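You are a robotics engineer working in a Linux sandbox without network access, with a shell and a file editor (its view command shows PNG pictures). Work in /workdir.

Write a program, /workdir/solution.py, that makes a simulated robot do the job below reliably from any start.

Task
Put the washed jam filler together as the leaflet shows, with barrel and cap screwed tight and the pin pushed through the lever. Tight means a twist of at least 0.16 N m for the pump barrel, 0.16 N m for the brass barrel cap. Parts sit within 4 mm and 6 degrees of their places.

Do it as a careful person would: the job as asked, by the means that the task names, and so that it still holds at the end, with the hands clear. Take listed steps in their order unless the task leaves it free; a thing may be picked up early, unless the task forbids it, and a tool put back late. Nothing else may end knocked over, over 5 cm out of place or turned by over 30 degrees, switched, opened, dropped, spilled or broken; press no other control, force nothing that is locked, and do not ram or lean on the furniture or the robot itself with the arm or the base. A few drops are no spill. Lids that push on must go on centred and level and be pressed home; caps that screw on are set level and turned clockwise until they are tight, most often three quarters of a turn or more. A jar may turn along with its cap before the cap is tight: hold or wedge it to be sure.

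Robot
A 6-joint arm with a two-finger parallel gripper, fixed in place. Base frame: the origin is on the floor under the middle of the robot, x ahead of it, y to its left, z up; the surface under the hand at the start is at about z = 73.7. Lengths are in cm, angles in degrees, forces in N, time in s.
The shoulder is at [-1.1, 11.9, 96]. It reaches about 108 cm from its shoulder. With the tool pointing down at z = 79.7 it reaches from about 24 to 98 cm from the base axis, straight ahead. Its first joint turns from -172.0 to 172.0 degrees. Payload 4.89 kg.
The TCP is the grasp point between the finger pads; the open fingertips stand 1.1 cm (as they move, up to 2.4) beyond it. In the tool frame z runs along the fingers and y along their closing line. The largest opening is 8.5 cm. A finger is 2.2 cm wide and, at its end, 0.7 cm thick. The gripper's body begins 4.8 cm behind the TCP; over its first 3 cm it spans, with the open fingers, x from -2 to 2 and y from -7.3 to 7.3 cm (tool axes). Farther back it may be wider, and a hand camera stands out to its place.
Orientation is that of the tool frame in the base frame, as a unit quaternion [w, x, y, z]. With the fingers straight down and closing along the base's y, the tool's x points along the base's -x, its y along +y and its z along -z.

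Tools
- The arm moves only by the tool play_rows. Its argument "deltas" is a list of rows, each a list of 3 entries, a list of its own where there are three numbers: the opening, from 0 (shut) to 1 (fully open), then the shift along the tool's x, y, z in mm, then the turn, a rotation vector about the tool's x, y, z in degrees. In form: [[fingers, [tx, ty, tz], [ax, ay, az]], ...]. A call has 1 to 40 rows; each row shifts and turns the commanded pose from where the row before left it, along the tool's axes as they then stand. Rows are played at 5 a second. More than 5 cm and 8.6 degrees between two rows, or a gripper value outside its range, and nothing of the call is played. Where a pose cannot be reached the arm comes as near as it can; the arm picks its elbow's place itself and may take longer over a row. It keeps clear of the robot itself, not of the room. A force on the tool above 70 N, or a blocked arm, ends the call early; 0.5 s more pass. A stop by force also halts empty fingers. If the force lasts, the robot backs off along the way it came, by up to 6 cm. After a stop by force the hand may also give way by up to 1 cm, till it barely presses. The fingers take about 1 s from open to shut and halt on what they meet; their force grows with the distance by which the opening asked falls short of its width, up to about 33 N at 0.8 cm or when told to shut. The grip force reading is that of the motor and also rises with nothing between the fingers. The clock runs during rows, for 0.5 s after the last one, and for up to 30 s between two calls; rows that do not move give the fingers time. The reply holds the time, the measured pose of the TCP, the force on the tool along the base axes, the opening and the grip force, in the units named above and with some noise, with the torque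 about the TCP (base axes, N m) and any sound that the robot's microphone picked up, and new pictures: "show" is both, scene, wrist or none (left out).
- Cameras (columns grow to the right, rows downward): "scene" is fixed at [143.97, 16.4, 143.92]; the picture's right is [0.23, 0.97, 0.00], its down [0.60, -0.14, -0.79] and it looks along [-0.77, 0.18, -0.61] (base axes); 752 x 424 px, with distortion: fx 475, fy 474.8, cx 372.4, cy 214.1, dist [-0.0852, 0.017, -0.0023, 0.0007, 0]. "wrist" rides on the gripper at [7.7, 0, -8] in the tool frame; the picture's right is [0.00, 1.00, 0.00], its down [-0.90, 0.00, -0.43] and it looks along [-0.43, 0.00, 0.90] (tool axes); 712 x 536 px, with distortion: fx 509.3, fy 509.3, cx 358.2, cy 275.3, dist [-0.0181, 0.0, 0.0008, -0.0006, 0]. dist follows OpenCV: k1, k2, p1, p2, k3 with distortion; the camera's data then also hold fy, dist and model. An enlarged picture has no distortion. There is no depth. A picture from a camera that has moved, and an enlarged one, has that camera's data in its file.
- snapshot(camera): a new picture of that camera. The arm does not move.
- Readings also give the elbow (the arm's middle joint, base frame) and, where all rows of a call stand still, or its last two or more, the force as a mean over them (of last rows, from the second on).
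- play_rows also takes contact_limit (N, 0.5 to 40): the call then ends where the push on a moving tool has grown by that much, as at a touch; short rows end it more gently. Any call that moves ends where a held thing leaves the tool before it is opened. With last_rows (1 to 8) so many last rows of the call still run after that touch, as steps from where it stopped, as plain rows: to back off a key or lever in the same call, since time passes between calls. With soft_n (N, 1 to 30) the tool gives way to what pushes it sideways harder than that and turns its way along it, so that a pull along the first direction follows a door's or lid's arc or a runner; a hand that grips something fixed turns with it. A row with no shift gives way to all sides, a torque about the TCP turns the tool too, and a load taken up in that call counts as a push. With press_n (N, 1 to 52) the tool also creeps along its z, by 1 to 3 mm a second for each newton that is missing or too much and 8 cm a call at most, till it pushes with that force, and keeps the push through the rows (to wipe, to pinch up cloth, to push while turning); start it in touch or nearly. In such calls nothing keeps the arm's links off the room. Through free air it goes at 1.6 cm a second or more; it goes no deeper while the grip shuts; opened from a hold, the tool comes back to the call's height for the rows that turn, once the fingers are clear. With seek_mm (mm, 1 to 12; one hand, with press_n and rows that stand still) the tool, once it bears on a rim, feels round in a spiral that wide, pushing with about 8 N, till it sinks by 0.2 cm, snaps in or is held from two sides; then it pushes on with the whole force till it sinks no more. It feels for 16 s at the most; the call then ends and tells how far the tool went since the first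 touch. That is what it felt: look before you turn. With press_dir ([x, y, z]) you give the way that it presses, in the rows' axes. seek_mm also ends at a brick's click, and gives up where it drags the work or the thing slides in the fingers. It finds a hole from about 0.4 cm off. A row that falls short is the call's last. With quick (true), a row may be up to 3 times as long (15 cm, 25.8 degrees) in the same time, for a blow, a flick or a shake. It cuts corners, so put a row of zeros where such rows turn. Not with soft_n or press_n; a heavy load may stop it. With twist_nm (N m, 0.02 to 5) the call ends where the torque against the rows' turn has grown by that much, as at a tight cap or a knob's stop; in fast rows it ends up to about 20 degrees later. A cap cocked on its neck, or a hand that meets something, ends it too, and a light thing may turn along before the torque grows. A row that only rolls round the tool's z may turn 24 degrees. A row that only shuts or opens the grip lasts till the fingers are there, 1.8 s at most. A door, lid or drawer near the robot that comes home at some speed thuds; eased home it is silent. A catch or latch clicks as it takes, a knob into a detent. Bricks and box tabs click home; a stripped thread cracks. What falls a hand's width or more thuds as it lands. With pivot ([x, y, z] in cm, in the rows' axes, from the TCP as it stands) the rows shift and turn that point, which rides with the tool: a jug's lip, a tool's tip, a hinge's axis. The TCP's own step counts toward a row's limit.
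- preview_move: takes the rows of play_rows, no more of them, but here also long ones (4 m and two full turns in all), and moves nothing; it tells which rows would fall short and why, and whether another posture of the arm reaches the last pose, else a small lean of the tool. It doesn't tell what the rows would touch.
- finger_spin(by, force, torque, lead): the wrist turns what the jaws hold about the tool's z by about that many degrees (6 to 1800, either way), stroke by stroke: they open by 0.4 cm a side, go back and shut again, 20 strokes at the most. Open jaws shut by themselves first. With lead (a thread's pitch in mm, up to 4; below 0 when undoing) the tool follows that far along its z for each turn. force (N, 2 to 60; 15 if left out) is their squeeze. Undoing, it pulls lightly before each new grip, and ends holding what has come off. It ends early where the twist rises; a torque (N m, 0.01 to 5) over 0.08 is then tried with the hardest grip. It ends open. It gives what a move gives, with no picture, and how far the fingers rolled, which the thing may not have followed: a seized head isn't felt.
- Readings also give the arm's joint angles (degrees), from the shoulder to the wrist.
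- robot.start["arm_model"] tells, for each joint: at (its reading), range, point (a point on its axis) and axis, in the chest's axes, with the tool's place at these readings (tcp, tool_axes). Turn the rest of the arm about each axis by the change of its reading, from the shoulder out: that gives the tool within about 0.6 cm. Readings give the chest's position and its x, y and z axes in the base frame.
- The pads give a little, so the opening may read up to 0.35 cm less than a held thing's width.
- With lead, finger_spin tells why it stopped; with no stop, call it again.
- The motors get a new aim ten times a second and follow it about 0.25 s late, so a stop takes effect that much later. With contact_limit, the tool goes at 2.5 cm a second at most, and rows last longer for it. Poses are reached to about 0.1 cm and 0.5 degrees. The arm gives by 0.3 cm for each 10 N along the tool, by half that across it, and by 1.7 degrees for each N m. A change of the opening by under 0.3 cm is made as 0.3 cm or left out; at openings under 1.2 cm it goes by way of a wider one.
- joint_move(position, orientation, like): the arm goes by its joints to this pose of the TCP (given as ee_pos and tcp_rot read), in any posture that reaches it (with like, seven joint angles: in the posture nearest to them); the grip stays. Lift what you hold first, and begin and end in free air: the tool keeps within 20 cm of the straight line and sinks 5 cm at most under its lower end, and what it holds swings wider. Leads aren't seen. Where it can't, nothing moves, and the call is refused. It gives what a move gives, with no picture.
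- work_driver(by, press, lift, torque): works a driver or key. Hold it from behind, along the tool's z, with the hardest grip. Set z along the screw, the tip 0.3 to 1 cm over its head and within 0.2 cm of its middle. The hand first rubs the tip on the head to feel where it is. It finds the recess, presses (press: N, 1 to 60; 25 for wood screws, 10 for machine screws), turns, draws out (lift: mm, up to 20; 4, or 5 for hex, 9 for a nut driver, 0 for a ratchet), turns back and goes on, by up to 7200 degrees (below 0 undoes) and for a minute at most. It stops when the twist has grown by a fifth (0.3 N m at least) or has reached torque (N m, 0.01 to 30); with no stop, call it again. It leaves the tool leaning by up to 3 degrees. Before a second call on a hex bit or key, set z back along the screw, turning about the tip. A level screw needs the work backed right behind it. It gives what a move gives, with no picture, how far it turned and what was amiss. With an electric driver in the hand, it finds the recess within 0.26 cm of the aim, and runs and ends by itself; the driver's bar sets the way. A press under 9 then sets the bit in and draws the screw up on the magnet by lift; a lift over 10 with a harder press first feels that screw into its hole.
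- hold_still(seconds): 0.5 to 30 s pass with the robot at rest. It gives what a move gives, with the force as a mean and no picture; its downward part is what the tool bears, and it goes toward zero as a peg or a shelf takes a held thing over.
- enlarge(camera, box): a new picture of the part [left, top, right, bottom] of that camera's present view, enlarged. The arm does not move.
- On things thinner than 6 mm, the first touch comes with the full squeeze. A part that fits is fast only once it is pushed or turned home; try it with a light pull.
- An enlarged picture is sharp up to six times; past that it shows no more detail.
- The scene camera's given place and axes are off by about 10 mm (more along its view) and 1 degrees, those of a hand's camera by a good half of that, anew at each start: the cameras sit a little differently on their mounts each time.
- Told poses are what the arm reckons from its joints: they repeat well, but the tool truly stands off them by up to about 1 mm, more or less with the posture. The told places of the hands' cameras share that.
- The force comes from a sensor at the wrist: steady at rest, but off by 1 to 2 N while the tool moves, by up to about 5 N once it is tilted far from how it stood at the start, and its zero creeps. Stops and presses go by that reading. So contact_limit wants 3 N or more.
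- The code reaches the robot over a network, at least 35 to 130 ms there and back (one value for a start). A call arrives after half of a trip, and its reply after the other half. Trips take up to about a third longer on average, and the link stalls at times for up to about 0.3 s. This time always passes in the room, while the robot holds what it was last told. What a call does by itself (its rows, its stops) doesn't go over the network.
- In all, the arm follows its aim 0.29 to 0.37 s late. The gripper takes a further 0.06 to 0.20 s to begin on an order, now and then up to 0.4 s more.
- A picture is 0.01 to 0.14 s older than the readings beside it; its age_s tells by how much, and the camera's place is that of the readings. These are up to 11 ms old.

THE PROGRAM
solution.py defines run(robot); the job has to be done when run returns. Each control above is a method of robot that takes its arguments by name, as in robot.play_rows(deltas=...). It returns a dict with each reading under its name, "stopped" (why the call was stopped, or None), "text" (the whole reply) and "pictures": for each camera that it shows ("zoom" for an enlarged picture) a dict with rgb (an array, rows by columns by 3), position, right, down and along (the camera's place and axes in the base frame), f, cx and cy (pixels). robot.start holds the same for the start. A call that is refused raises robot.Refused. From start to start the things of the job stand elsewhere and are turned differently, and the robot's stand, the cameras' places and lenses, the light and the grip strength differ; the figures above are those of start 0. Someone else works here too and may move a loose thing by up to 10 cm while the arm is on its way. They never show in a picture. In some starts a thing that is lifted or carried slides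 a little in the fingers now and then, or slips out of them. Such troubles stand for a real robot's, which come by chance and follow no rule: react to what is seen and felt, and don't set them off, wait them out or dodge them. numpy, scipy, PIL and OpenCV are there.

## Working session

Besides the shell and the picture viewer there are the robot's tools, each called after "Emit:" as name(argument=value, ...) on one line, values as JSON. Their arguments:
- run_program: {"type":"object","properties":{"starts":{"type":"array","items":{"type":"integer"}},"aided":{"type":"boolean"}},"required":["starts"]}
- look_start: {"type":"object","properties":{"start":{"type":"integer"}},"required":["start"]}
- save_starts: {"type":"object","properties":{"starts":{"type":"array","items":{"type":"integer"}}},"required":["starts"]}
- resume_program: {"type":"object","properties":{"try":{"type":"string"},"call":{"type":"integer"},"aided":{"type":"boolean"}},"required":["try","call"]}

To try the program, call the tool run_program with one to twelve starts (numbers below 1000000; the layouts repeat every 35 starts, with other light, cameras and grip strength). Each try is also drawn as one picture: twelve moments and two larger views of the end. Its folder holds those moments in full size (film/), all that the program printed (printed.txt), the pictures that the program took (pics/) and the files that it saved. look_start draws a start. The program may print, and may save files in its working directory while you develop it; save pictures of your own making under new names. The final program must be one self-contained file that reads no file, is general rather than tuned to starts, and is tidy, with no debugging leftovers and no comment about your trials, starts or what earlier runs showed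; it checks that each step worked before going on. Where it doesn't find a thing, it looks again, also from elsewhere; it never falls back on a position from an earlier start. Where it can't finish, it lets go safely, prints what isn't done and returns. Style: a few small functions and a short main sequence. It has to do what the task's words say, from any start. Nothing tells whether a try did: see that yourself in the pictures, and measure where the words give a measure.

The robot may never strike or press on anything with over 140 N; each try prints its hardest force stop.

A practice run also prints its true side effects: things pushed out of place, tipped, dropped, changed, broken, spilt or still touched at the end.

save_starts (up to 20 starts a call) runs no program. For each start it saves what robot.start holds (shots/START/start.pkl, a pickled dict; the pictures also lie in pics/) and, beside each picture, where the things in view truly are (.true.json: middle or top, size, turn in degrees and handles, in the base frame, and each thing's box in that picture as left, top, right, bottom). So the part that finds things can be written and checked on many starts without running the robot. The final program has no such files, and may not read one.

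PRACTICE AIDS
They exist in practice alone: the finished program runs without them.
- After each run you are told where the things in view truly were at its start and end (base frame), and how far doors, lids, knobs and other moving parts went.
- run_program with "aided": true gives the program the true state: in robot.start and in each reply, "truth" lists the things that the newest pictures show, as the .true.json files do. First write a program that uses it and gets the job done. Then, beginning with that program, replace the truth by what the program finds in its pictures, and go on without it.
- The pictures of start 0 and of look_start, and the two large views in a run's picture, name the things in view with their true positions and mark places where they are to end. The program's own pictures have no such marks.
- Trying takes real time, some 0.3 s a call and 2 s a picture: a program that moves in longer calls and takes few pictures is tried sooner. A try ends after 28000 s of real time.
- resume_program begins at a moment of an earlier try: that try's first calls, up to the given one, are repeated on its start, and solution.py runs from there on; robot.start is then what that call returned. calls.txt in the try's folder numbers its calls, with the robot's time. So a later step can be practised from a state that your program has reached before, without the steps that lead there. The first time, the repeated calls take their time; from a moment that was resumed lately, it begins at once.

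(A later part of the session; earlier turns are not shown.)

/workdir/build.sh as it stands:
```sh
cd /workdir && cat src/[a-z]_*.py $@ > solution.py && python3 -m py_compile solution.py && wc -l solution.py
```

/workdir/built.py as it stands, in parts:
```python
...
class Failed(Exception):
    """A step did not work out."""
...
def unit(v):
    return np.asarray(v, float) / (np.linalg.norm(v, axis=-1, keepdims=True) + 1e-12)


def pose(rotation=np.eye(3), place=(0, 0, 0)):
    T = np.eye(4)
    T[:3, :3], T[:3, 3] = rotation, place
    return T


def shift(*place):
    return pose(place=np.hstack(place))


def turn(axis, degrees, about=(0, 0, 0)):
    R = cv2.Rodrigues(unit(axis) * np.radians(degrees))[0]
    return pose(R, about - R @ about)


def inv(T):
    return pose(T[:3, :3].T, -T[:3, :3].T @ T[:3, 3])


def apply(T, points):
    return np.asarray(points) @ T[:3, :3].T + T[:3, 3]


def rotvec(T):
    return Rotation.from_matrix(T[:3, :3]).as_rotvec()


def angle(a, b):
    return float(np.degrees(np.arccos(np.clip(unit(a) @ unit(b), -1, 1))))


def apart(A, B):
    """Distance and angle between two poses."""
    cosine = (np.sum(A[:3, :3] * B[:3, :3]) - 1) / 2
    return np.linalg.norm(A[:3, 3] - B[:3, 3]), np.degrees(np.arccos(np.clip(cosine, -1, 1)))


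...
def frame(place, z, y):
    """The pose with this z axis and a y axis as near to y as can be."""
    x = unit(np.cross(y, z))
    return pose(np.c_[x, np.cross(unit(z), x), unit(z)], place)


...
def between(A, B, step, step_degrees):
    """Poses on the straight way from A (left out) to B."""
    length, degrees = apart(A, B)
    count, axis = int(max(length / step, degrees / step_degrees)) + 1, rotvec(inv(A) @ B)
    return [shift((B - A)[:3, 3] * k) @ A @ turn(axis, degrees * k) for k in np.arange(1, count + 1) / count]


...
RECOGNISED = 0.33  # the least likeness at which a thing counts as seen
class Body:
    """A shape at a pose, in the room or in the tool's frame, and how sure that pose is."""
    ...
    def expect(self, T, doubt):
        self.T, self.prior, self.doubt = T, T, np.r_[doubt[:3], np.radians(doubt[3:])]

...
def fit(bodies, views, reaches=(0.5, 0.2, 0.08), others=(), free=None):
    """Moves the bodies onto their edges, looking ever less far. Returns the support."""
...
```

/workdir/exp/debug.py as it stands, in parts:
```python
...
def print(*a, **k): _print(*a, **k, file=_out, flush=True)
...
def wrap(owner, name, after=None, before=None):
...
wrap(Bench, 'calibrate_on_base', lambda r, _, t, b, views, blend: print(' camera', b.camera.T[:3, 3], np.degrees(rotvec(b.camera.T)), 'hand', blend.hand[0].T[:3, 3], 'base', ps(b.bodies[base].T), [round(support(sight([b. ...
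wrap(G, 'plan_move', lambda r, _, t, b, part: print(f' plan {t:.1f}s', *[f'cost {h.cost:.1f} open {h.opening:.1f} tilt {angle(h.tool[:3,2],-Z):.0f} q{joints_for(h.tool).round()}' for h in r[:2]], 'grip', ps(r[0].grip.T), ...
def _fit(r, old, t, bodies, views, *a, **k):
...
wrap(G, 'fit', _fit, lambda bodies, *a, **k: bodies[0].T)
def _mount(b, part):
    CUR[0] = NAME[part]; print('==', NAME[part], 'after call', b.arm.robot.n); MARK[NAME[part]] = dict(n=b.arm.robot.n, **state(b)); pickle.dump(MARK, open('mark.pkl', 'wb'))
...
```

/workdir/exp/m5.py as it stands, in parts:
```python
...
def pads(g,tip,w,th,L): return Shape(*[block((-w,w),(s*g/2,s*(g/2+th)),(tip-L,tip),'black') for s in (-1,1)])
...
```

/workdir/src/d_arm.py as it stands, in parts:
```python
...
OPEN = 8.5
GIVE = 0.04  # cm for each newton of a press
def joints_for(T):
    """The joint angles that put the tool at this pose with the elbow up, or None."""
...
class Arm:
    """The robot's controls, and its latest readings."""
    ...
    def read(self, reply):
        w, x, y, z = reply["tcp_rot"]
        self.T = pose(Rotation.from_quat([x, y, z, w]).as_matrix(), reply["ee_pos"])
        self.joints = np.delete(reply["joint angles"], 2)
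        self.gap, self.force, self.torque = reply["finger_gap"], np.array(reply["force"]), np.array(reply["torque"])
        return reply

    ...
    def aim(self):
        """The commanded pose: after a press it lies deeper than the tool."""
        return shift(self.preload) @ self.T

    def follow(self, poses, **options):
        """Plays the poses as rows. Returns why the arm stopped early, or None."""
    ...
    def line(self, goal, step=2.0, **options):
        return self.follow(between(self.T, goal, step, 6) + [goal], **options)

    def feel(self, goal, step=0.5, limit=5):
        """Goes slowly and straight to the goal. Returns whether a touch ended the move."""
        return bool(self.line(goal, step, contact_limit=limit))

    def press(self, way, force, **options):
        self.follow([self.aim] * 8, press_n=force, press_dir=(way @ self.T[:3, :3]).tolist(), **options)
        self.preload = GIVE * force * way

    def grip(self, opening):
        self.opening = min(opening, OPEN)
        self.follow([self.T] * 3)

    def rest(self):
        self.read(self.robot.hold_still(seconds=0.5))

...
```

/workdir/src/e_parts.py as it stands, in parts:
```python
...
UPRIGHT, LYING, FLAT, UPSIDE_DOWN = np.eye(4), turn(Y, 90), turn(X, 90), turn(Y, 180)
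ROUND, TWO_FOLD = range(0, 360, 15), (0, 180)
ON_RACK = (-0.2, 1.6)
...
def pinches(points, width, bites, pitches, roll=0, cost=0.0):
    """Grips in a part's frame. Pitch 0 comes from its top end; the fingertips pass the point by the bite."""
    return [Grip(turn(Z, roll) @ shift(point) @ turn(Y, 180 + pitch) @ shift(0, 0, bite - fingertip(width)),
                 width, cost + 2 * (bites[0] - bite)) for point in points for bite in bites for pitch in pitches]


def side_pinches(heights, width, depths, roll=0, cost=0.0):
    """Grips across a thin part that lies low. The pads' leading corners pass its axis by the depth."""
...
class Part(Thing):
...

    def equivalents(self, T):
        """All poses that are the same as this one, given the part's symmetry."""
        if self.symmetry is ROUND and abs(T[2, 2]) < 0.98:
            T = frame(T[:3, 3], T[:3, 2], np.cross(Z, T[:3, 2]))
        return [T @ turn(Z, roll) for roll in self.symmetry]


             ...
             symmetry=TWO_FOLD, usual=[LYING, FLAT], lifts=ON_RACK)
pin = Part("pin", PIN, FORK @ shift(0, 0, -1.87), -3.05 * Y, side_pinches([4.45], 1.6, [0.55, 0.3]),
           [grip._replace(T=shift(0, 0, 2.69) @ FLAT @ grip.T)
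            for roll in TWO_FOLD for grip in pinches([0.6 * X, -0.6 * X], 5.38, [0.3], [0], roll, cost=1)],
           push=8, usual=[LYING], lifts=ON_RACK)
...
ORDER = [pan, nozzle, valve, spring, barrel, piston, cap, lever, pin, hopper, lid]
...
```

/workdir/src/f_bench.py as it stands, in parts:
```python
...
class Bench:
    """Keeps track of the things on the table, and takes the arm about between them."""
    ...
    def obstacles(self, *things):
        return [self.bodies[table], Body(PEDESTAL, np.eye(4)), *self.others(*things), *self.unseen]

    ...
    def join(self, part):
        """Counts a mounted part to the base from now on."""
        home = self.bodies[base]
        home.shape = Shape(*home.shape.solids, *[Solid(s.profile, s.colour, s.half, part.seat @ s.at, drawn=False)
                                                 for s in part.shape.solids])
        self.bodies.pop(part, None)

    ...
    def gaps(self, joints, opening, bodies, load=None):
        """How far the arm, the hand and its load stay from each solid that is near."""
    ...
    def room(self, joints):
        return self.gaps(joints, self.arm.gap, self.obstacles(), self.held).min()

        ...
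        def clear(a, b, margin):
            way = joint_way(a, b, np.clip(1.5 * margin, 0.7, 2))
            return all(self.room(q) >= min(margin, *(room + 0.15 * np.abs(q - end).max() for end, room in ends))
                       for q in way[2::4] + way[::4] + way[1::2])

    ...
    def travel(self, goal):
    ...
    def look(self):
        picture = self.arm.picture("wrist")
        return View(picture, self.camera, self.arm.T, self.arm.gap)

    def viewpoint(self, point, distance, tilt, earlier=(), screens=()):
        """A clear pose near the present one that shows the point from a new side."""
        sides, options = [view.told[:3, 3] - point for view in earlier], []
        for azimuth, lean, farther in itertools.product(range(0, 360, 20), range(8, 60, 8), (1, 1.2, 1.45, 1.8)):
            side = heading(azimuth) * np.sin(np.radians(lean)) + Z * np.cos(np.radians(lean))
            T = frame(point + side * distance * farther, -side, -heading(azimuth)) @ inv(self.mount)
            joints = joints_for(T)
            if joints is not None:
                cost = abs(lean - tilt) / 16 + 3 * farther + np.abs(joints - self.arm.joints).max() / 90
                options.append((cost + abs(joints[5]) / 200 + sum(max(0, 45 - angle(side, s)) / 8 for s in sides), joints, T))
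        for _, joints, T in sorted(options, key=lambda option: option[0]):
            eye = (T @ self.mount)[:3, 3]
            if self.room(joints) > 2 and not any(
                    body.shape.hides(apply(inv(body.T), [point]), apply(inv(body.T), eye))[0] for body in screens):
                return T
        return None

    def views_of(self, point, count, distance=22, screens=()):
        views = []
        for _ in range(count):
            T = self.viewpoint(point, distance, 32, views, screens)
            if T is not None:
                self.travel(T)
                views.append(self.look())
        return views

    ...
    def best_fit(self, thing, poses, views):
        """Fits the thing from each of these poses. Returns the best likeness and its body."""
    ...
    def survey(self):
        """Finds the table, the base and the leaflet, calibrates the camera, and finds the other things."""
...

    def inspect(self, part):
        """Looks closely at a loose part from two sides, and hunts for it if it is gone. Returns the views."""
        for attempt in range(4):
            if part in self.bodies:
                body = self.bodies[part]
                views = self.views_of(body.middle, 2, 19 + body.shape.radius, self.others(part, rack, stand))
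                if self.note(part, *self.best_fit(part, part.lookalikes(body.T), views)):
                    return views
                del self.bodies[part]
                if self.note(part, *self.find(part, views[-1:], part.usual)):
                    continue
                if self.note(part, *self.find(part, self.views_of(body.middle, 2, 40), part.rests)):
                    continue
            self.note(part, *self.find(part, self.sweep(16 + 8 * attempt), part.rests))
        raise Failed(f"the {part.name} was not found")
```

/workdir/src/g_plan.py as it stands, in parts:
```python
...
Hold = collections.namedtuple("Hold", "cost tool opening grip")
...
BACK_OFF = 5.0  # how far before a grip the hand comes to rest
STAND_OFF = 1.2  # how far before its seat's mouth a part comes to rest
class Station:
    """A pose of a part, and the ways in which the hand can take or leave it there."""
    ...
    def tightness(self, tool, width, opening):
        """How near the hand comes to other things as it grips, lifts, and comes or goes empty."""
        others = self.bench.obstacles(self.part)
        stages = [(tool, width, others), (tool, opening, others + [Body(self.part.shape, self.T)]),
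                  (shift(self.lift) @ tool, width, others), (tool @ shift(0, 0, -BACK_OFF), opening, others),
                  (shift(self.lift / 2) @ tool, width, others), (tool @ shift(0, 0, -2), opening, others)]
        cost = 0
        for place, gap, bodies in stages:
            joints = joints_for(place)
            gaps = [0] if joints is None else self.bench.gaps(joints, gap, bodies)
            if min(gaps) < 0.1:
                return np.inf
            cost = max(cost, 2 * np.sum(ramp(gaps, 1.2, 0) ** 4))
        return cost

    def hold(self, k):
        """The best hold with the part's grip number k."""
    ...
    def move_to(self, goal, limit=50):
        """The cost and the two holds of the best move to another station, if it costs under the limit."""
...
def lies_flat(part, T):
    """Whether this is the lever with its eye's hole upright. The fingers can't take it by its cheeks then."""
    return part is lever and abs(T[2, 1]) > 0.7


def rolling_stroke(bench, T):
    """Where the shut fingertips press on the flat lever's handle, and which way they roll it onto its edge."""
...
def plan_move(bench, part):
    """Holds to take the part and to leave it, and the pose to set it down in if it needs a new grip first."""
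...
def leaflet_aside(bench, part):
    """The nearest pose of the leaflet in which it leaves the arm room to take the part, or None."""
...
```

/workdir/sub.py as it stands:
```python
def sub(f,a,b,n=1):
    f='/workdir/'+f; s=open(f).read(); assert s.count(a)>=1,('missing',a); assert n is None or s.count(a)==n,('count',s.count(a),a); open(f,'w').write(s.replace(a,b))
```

```bash
cd /workdir && python3 - <<'E'
from sub import sub
sub('src/e_parts.py','range(0, 360, 15)','range(0, 360, 10)')
sub('src/e_parts.py','side_pinches([4.45], 1.6, [0.55, 0.3])','side_pinches([4.45], 1.6, [0.55, 0.3, 0.15])')
sub('src/e_parts.py','pinches([0.6 * X, -0.6 * X], 5.38, [0.3], [0], roll, cost=1)','pinches([0.6 * X, -0.6 * X], 5.38, [0.3, 0.1], [0], roll, cost=1)')
sub('src/g_plan.py','if min(gaps) < 0.1:','if min(gaps) < 0.08:')
sub('src/f_bench.py','''            if self.room(joints) > 2 and not any(''','''            if min(self.room(joints), *self.gaps(joints, OPEN, self.obstacles())) > 2 and not any(''')
sub('src/f_bench.py','''    def views_of(self''','''    def look_from(self, T):
        self.travel(T)
        self.arm.grip(OPEN)
        return self.look()

    def views_of(self''')
sub('src/f_bench.py','''                self.travel(T)
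                views.append(self.look())''','''                views.append(self.look_from(T))''',2)
sub('src/d_arm.py','''        self.opening = min(opening, OPEN)
        self.follow([self.T] * 3)''','''        if abs(opening - self.opening) > 0.1:
            self.opening, preload = opening, self.preload
            self.follow([self.aim] * 3)
            self.preload = preload''')
sub('src/f_bench.py','''    def inspect(self''','''    def sees(self, part):
        """Whether a picture from here shows the part where it is thought to be."""
        body = self.bodies[part]
        score, seen = self.best_fit(part, [body.T], [self.look()])
        return score > 0.8 * RECOGNISED and part.matches(seen.T, body.T)

    def inspect(self''')
sub('src/e_parts.py','''    def equivalents(self''','''    def matches(self, A, B):
        """Whether two poses of the part are the same, as far as the job cares."""
        miss = np.linalg.norm(apply(A, self.shape.middle) - apply(B, self.shape.middle))
        twist = 0 if self.symmetry is ROUND else min(apart(same, B)[1] for same in self.equivalents(A))
        return miss < 0.35 + self.shape.radius / 100 and angle(A[:3, 2], B[:3, 2]) < 5 and twist < 10

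    def equivalents(self''')
E
cat > src/h_task.py <<'E'


# ---------------------------------------------------------------- handling parts

TWIST = 0.3  # N m, well over the 0.16 that counts as tight
LEAD = 0.24  # cm of thread to a turn


class Load(Body):
    """A part in the fingers, with the hold by which it was taken."""

    def __init__(self, part, hold, tool):
        super().__init__(part.shape, inv(tool) @ hold.tool @ inv(hold.grip.T), on_tool=True)
        self.part, self.hold = part, hold

    def check(self, view):
        """Finds how the part sits in the fingers: it may have slid or turned between the pads."""
        lean = 0.6 if self.part.lifts is ON_RACK else 0.15
        self.expect(self.T, (0.05, 0.1, 0.05, lean, lean, lean))
        tries = [(fit([self], [view], (0.3, 0.12, 0.06)) + 0.06, self.T)]
        down = -view.tool[2, :3] * [1, 0, 1]
        for slide, swivel in itertools.product((0, 0.6, 1.2), (0, -12, 12)):
            slid = Body(self.shape, shift(slide * down) @ turn(Y, swivel, 1.5 * Z) @ self.T, (0.4, 0.05, 0.4, 0.3, 8, 0.3), True)
            tries.append((fit([slid], [view], (0.5, 0.25, 0.12, 0.06)), slid.T))
        score, self.T = max(tries, key=lambda entry: entry[0])
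        if score < 0.5:
            raise Failed(f"the {self.part.name} does not sit well in the fingers")
        return tries

    def tool_for(self, T, planned):
        """The tool's pose, near the planned one, that has the part at T."""
        now = planned @ self.T
        if self.part.symmetry is ROUND:
            return frame(T[:3, 3], T[:3, 2], now[:3, 1]) @ inv(self.T)
        return min(self.part.equivalents(T), key=lambda same: apart(same, now)[1]) @ inv(self.T)


def let_go(bench, opening):
    bench.held = None
    bench.arm.grip(opening)
    bench.arm.line(bench.arm.T @ shift(0, 0, -BACK_OFF), 1.0)


def take_hold(bench, part, hold):
    """Shuts the fingers on the part, provided that it is still where it was seen."""
    arm = bench.arm
    arm.grip(hold.opening)
    bench.travel(hold.tool @ shift(0, 0, -BACK_OFF))
    if not bench.sees(part):
        raise Failed(f"the {part.name} is no longer where it was")
    if not arm.feel(hold.tool) and bench.sees(part):
        arm.grip(0)
        if abs(arm.gap - hold.grip.width) < 0.3:
            return
    let_go(bench, hold.opening)
    raise Failed(f"the fingers missed the {part.name}")


def pick(bench, part, hold):
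    take_hold(bench, part, hold)
    del bench.bodies[part]
    bench.held = Load(part, hold, bench.arm.T)
    if bench.arm.feel(shift(3 * Z) @ bench.arm.T, limit=15):
        raise Failed(f"the {part.name} did not come up")
    bench.held.check(bench.look())


def set_down(bench, T, hold):
    load = bench.held
    bench.travel(shift(3 * Z) @ load.tool_for(T, hold.tool))
    load.check(bench.look())
    lower(bench, load.tool_for(T, hold.tool), hold.opening)


def lower(bench, tool, opening):
    """Lowers the load until it touches, and leaves it there."""
    arm, load = bench.arm, bench.held
    if not arm.feel(shift(0.5 * Z) @ tool, limit=4):
        arm.feel(shift(-0.1 * Z) @ tool, 0.15, 4)
    bench.bodies[load.part] = Body(load.shape, arm.T @ load.T)
    let_go(bench, opening)


def line_up(bench, hold):
    """Brings the load before its seat and takes aim. Returns the tool's pose with the part seated."""
    load, home = bench.held, bench.bodies[base]
    seat = bench.seat(load.part)
    out = home.T[:3, :3] @ (load.part.out + STAND_OFF * unit(load.part.out))
    bench.travel(shift(out) @ load.tool_for(seat, hold.tool))
    view = bench.look()
    load.check(view)
    seen = Body(home.shape, home.T, (0.08, 0.08, 0.03, 0.01, 0.01, 0.1))
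    if fit([seen], [view], (0.3, 0.12, 0.06), [load]) < 0.35:
        raise Failed("the base is no longer where it was")
    return load.tool_for(seen.T @ inv(home.T) @ seat, hold.tool)


def insert(bench, hold):
    """Slides the load into its seat by touch, feeling for the mouth if it lands on the rim."""
    arm, part = bench.arm, bench.held.part
    out = bench.bodies[base].T[:3, :3] @ part.out
    way = -unit(out)
    for _ in range(3):
        seated = line_up(bench, hold)

        def is_short():
            return (seated - arm.T)[:3, 3] @ way > 0.25

        arm.feel(shift(out - 0.4 * way) @ seated)
        for search_options in ({}, {"seek_mm": 3}, {}):
            arm.feel(shift(0.2 * way) @ seated, 0.2)
            if not is_short() or arm.gap < 0.15:
                break
            arm.press(way, 8, **search_options)
            seated = shift((seated - arm.T)[:3, 3] @ way * way) @ arm.T
        if arm.gap < 0.15:
            raise Failed(f"the {part.name} slipped out of the fingers")
        if not is_short():
            if part.push:
                arm.press(way, part.push)
            bench.bodies[part] = Body(part.shape, bench.seat(part))
            return let_go(bench, hold.opening)
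        arm.line(shift(out - STAND_OFF * way) @ seated, 0.5)
    raise Failed(f"the {part.name} does not go in")


def roll_lever(bench, tool, way):
    """Rolls the flat lever a quarter turn under the fingertips."""
    arm, body = bench.arm, bench.bodies[lever]
    arm.grip(0)
    bench.travel(shift(3 * Z) @ tool)
    if not bench.sees(lever):
        raise Failed("the lever is no longer where it was")
    arm.feel(shift(-0.3 * Z) @ tool, 0.3, 4)
    arm.press(-Z, 6)
    arm.follow(between(arm.aim, shift(3 * way) @ arm.aim, 0.2, 1))
    arm.line(shift(3 * Z) @ arm.T, 0.5)
    body.T = shift(1.5 * way) @ turn(np.cross(Z, way), 90, body.middle) @ body.T


def slide_leaflet(bench, T):
    """Takes the leaflet by its top edge and slides it over the table to this pose."""
    bench.inspect(leaflet)
    body = bench.bodies[leaflet]
    T = shift((body.T - T)[2, 3] * Z) @ T
    _, taking, leaving = Station(bench, leaflet, body.T, 0 * Z).move_to(Station(bench, leaflet, T, 0 * Z))
    if not taking:
        raise Failed("there is no way to grip the leaflet")
    take_hold(bench, leaflet, taking)
    bench.arm.feel(leaving.tool, limit=10)
    body.T = bench.arm.T @ inv(taking.grip.T)
    let_go(bench, leaving.opening)


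def turning_range(bench, part, opening):
    """The longest clockwise run of tool poses round a seated part in which the hand is clear."""
    runs = [[]]
    for yaw in range(0, -720, -5):
        tool = bench.seat(part) @ turn(Z, yaw) @ part.grips[0].T
        joints = joints_for(tool)
        if joints is not None and abs(joints[5]) < 160 and min(bench.gaps(joints, opening, bench.obstacles(part))) > 0.5:
            runs[-1].append(tool)
        else:
            runs.append([])
    return max((run[:25] for run in runs if run), key=lambda run: len(run) - apart(run[0], bench.arm.T)[1] / 60)


def bears_twist(arm, idle):
    """Turns on a degree at a time. Returns whether the part then holds against the full twist."""
    for _ in range(25):
        arm.follow([arm.aim @ turn(Z, 1)] * 3)
        if arm.torque[2] - idle > TWIST + 0.2:
            return True
    return False


def screw_tight(bench, part):
    """Turns the seated part clockwise, stroke by stroke, until it is tight."""
    arm, grip = bench.arm, part.grips[0]
    opening = grip.width + 0.9
    stroke = turning_range(bench, part, opening)
    take_hold(bench, part, Hold(0, stroke[0], opening, grip))
    for count in range(20):
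        sunk = shift(-min(part.thread, count * LEAD * 5 * (len(stroke) - 1) / 360) * Z)
        if count:
            arm.grip(opening)
            arm.follow([sunk @ tool for tool in stroke[::-1]] + [sunk @ stroke[0]])
            arm.grip(0)
        idle = arm.torque[2]
        stopped = arm.follow([sunk @ tool for tool in stroke[1:]], press_n=5, twist_nm=0.15)
        arm.preload = -GIVE * 5 * Z
        if stopped and bears_twist(arm, idle):
            return let_go(bench, opening)
    let_go(bench, opening)
    raise Failed(f"the {part.name} does not get tight")


def advance(bench, part):
    """Looks where the part is and makes the next move with it. Returns whether it is seated."""
    bench.inspect(part)
    T = bench.bodies[part].T
    if part.matches(T, bench.seat(part)):
        return True
    if lies_flat(part, T) and (stroke := rolling_stroke(bench, T)):
        roll_lever(bench, *stroke)
    elif move := plan_move(bench, part):
        pick(bench, part, move.taking)
        if move.stopover is None:
            insert(bench, move.leaving)
            return bench.sees(part)
        set_down(bench, move.stopover, move.leaving)
    elif (aside := leaflet_aside(bench, part)) is not None:
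        slide_leaflet(bench, aside)
    else:
        raise Failed(f"there is no way to grip the {part.name}")
    return False


def free_hand(bench):
    """Puts a load back where it came from. One that has slipped out is taken to lie under the hand."""
    arm, load = bench.arm, bench.held
    if load is None:
        return
    arm.rest()
    if arm.gap > 0.15:
        bench.travel(shift(3 * Z) @ load.hold.tool)
        lower(bench, load.hold.tool, load.hold.opening)
    else:
        place = apply(arm.T @ load.T, load.shape.middle)[:2]
        bench.bodies[load.part] = Body(load.shape, shift(place, bench.bodies[table].T[2, 3]) @ load.part.usual[0])
        bench.held = None


def mount(bench, part):
    """Gets the part onto its seat, with new tries where a move goes wrong."""
    for _ in range(9):
        try:
            if advance(bench, part):
                return
        except Failed as failure:
            print(f"Trying again: {failure}.")
            free_hand(bench)
    raise Failed(f"the {part.name} could not be fitted")


def run(robot):
    bench = Bench(Arm(robot))
    bench.survey()
    leaflet_home = bench.bodies[leaflet].T
    for part in ORDER:
        mount(bench, part)
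        if part.thread:
            screw_tight(bench, part)
        bench.join(part)
    if apart(bench.bodies[leaflet].T, leaflet_home)[0] > 1:
        slide_leaflet(bench, leaflet_home)
E
python3 - <<'E'
import sys; sys.path.insert(0,'/workdir')
s=open('/workdir/exp/debug.py').read()
a=s.index("wrap(G, 'plan_move'"); b=s.index("def _mount")
s=s[:a]+'''wrap(G, 'plan_move', lambda r, _, t, b, part: print(f' plan {t:.1f}s', *([f'cost {h.cost:.1f} open {h.opening:.1f} tilt {angle(h.tool[:3,2],-Z):.0f} q{joints_for(h.tool).round()}' for h in r[1:3]] + [r.taking.grip.T[:3, 3], 'stopover' if r.stopover is not None else ''] if r else ['NONE'])))
def _fit(r, old, t, bodies, views, *a, **k):
    b = bodies[0]
    if len(views) == 1 and 'free' not in k and len(b.shape.solids) > 9:
        print('   base', f'{r:.2f} moved', (b.T - old)[:3, 3])
wrap(G, 'fit', _fit, lambda bodies, *a, **k: bodies[0].T)
def _check(r, old, t, l, view):
    d = lambda e: f"{e[0]:.2f} {apply(e[1], l.shape.middle) - apply(old, l.shape.middle)} {np.degrees(rotvec(e[1] @ inv(old))).round(1)}"
    best = max(r[1:], key=lambda e: e[0]); print('   held', d(r[0]), 'SLID' if best[0] > r[0][0] else 'loose', d(best), f'{t:.1f}s')
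wrap(Load, 'check', _check, lambda l, v: l.T)
'''+s[b:]
open('/workdir/exp/debug.py','w').write(s)
E
cd /workdir; python3 exp/p1.py 12 16; ./build.sh exp/debug.py
```

```text
 12: lever 1s c1.7 t28 c1.5 t28 STOP flatFalse  | pin 5s c2.4 t20 c0.9 t0 STOP  | 
 16: nozzle 3s c3.7 t20 c1.2 t0   | 1621 solution.py
```

Emit:
run_program(starts=[0,4,8,18], aided=true)

```text
start 0: the program ran to its end; ended at 865 s after 400 calls; force stops 0; side effects: none; picture: runs/017_start0/film.png
truly, at the start (base frame, cm): jam filler base middle [72.3, 34.6, 82.9], turned 127.0 degrees; black drip pan middle [43.0, 67.5, 74.6], turned -149.0 degrees; filling nozzle middle [94.5, 27.6, 75.4], turned 121.0 degrees; red valve middle [55.0, 60.6, 75.3], turned -129.0 degrees; pump spring middle [38.0, 60.8, 75.5], turned -99.0 degrees; white piston middle [51.9, 34.8, 76.5], turned 46.0 degrees; pump lever middle [90.4, 14.5, 76.3], turned 125.0 degrees; pivot pin middle [89.3, -3.2, 74.5], turned -43.0 degrees; jam hopper middle [61.2, 8.8, 79.7], turned -87.0 degrees; orange hopper lid middle [75.3, -0.4, 75.4], turned 137.0 degrees; pump barrel middle [57.0, 44.9, 76.2], turned 106.0 degrees; brass barrel cap middle [67.9, 52.5, 74.6], turned -33.0 degrees; jam filler leaflet middle [29.3, 37.7, 87.0], turned 130.0 degrees
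truly, at the end (base frame, cm): jam filler base middle [72.3, 34.6, 82.9], turned 127.0 degrees; black drip pan middle [78.8, 42.1, 75.8], turned 127.0 degrees; filling nozzle middle [77.5, 41.0, 78.1], turned 126.0 degrees; white piston middle [70.9, 36.0, 87.3], turned 40.0 degrees; pump lever middle [70.9, 35.9, 90.8], turned 127.0 degrees; pivot pin middle [89.3, -3.2, 74.5], turned -43.0 degrees; jam hopper middle [61.2, 8.8, 79.7], turned -87.0 degrees; orange hopper lid middle [75.3, -0.4, 75.4], turned 137.0 degrees; pump barrel middle [70.8, 36.0, 83.2], turned 125.0 degrees; brass barrel cap middle [70.8, 36.0, 86.5], turned -56.0 degrees; green hopper stand middle [73.5, 14.0, 74.4], turned 130.0 degrees; green drying rack middle [94.8, 18.6, 75.0], turned 126.0 degrees
ime() - t
                                 ~^^^^^^^^^
  File "solution.py", line 1551, in mount
    raise Failed(f"the {part.name} could not be fitted")
<run_path>.Failed: the pin could not be fitted

start 4: the program ran to its end; ended at 993 s after 431 calls; force stops 0; side effects: none; picture: runs/017_start4/film.png
truly, at the start (base frame, cm): jam filler base middle [25.8, 61.5, 82.2], turned 177.0 degrees; black drip pan middle [-6.7, 59.8, 73.9], turned 60.0 degrees; filling nozzle middle [65.6, 69.9, 74.1], turned -17.0 degrees; red valve middle [37.9, 57.9, 74.6], turned 110.0 degrees; pump spring middle [21.0, 35.6, 74.8], turned 53.0 degrees; white piston middle [11.7, 58.9, 75.8], turned -5.0 degrees; pump lever middle [52.1, 70.5, 74.6], turned 106.0 degrees; pivot pin middle [40.0, 68.5, 73.8], turned 43.0 degrees; jam hopper middle [45.2, 37.8, 79.0], turned 86.0 degrees; orange hopper lid middle [62.6, 46.3, 74.7], turned -135.0 degrees; pump barrel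 middle [9.3, 73.2, 75.5], turned -110.0 degrees; brass barrel cap middle [-11.8, 68.6, 73.9], turned 86.0 degrees
truly, at the end (base frame, cm): jam filler base middle [25.8, 61.5, 82.2], turned 177.0 degrees; black drip pan middle [24.2, 71.2, 75.1], turned -2.0 degrees; filling nozzle middle [24.2, 69.6, 77.4], turned 5.0 degrees; white piston middle [23.7, 61.2, 86.6], turned -23.0 degrees; pump lever middle [23.9, 61.2, 90.1], turned 177.0 degrees; pivot pin middle [31.3, 61.8, 90.1], turned 176.0 degrees; jam hopper middle [23.3, 51.7, 85.0], turned 116.0 degrees; orange hopper lid middle [23.3, 51.6, 92.0], turned -111.0 degrees; pump barrel middle [23.7, 61.2, 82.5], turned 1.0 degrees; brass barrel cap middle [23.7, 61.2, 85.8], turned 48.0 degrees; green hopper stand middle [42.7, 49.3, 73.7], turned 177.0 degrees; jam filler leaflet middle [-8.2, 35.9, 86.3], turned 172.0 degrees; green drying rack middle [52.9, 68.1, 74.3], turned 170.0 degrees

start 8: the program ran to its end; ended at 302 s after 121 calls; force stops 0; side effects: none; picture: runs/017_start8/film.png
truly, at the start (base frame, cm): jam filler base middle [33.5, 65.5, 83.4], turned 180.0 degrees; black drip pan middle [8.0, 55.9, 75.2], turned 137.0 degrees; filling nozzle middle [53.0, 71.2, 75.4], turned -62.0 degrees; red valve middle [20.5, 62.5, 75.9], turned 60.0 degrees; pump spring middle [13.0, 70.8, 76.1], turned -23.0 degrees; white piston middle [0.4, 68.4, 77.1], turned -161.0 degrees; pump lever middle [76.2, 62.1, 75.6], turned -21.0 degrees; pivot pin middle [78.7, 75.1, 75.1], turned -62.0 degrees; jam hopper middle [40.7, 40.3, 80.3], turned -22.0 degrees; orange hopper lid middle [75.1, 47.9, 75.9], turned -172.0 degrees; pump barrel middle [-3.2, 57.3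, 76.7], turned 146.0 degrees; brass barrel cap middle [19.9, 82.0, 75.1], turned -43.0 degrees; jam filler leaflet middle [4.2, 36.2, 87.5], turned 177.0 degrees
truly, at the end (base frame, cm): jam filler base middle [33.5, 65.5, 83.4], turned 180.0 degrees; black drip pan middle [31.6, 75.2, 76.4], turned 180.0 degrees; filling nozzle middle [53.0, 71.2, 75.4], turned -62.0 degrees; red valve middle [20.5, 62.5, 75.9], turned 60.0 degrees; pump spring middle [13.0, 70.8, 76.1], turned -23.0 degrees; white piston middle [0.4, 68.4, 77.1], turned -161.0 degrees; pump lever middle [76.2, 62.1, 75.6], turned -21.0 degrees; pivot pin middle [78.7, 75.1, 75.1], turned -62.0 degrees; jam hopper middle [40.7, 40.3, 80.3], turned -22.0 degrees; orange hopper lid middle [75.1, 47.9, 75.9], turned -172.0 degrees; pump barrel middle [-3.2, 57.3, 76.7], turned 146.0 degrees; brass barrel cap middle [19.9, 82.0, 75.1], turned -43.0 degrees; green drying rack middle [65.7, 67.1, 75.6], turned 179.0 degrees; green hopper stand middle [51.3, 50.9, 75.0], turned 176.0 degrees
() - t
                                 ~^^^^^^^^^
  File "solution.py", line 1551, in mount
    raise Failed(f"the {part.name} could not be fitted")
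<run_path>.Failed: the nozzle could not be fitted

start 18: the program ran to its end; ended at 916 s after 420 calls; force stops 0; side effects: none; picture: runs/017_start18/film.png
truly, at the start (base frame, cm): jam filler base middle [31.6, 65.6, 82.4], turned 173.0 degrees; black drip pan middle [-2.3, 60.2, 74.1], turned 84.0 degrees; filling nozzle middle [48.6, 70.2, 74.4], turned 77.0 degrees; red valve middle [15.9, 69.1, 74.8], turned -133.0 degrees; pump spring middle [12.6, 77.8, 75.0], turned 44.0 degrees; white piston middle [8.9, 65.4, 76.1], turned -47.0 degrees; pump lever middle [68.5, 61.7, 74.0], turned -164.0 degrees; pivot pin middle [57.4, 60.1, 74.0], turned -71.0 degrees; jam hopper middle [42.6, 39.5, 79.2], turned 142.0 degrees; orange hopper lid middle [66.2, 49.0, 74.9], turned -21.0 degrees; pump barrel middle [12.5, 56.4, 75.7], turned -72.0 degrees; brass barrel cap middle [-3.6, 71.2, 74.1], turned -142.0 degrees; green hopper stand middle [50.2, 54.3, 73.9], turned -154.0 degrees; green drying rack middle [60.9, 72.6, 74.6], turned -176.0 degrees
truly, at the end (base frame, cm): jam filler base middle [31.5, 65.7, 82.4], turned 173.0 degrees; black drip pan middle [30.8, 75.6, 75.3], turned -7.0 degrees; filling nozzle middle [30.5, 73.9, 77.6], turned 173.0 degrees; white piston middle [29.5, 65.6, 86.9], turned -62.0 degrees; pump lever middle [75.9, 32.5, 74.2], turned -179.0 degrees; jam hopper middle [42.6, 39.5, 79.2], turned 142.0 degrees; orange hopper lid middle [66.2, 49.0, 74.9], turned -21.0 degrees; pump barrel middle [29.5, 65.6, 82.8], turned 158.0 degrees; brass barrel cap middle [29.5, 65.6, 86.1], turned -173.0 degrees; green hopper stand middle [50.2, 54.3, 73.9], turned -154.0 degrees; green drying rack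 middle [60.9, 72.6, 74.6], turned -176.0 degrees
e() - t
                                 ~^^^^^^^^^
  File "solution.py", line 1551, in mount
    raise Failed(f"the {part.name} could not be fitted")
<run_path>.Failed: the lever could not be fitted
```

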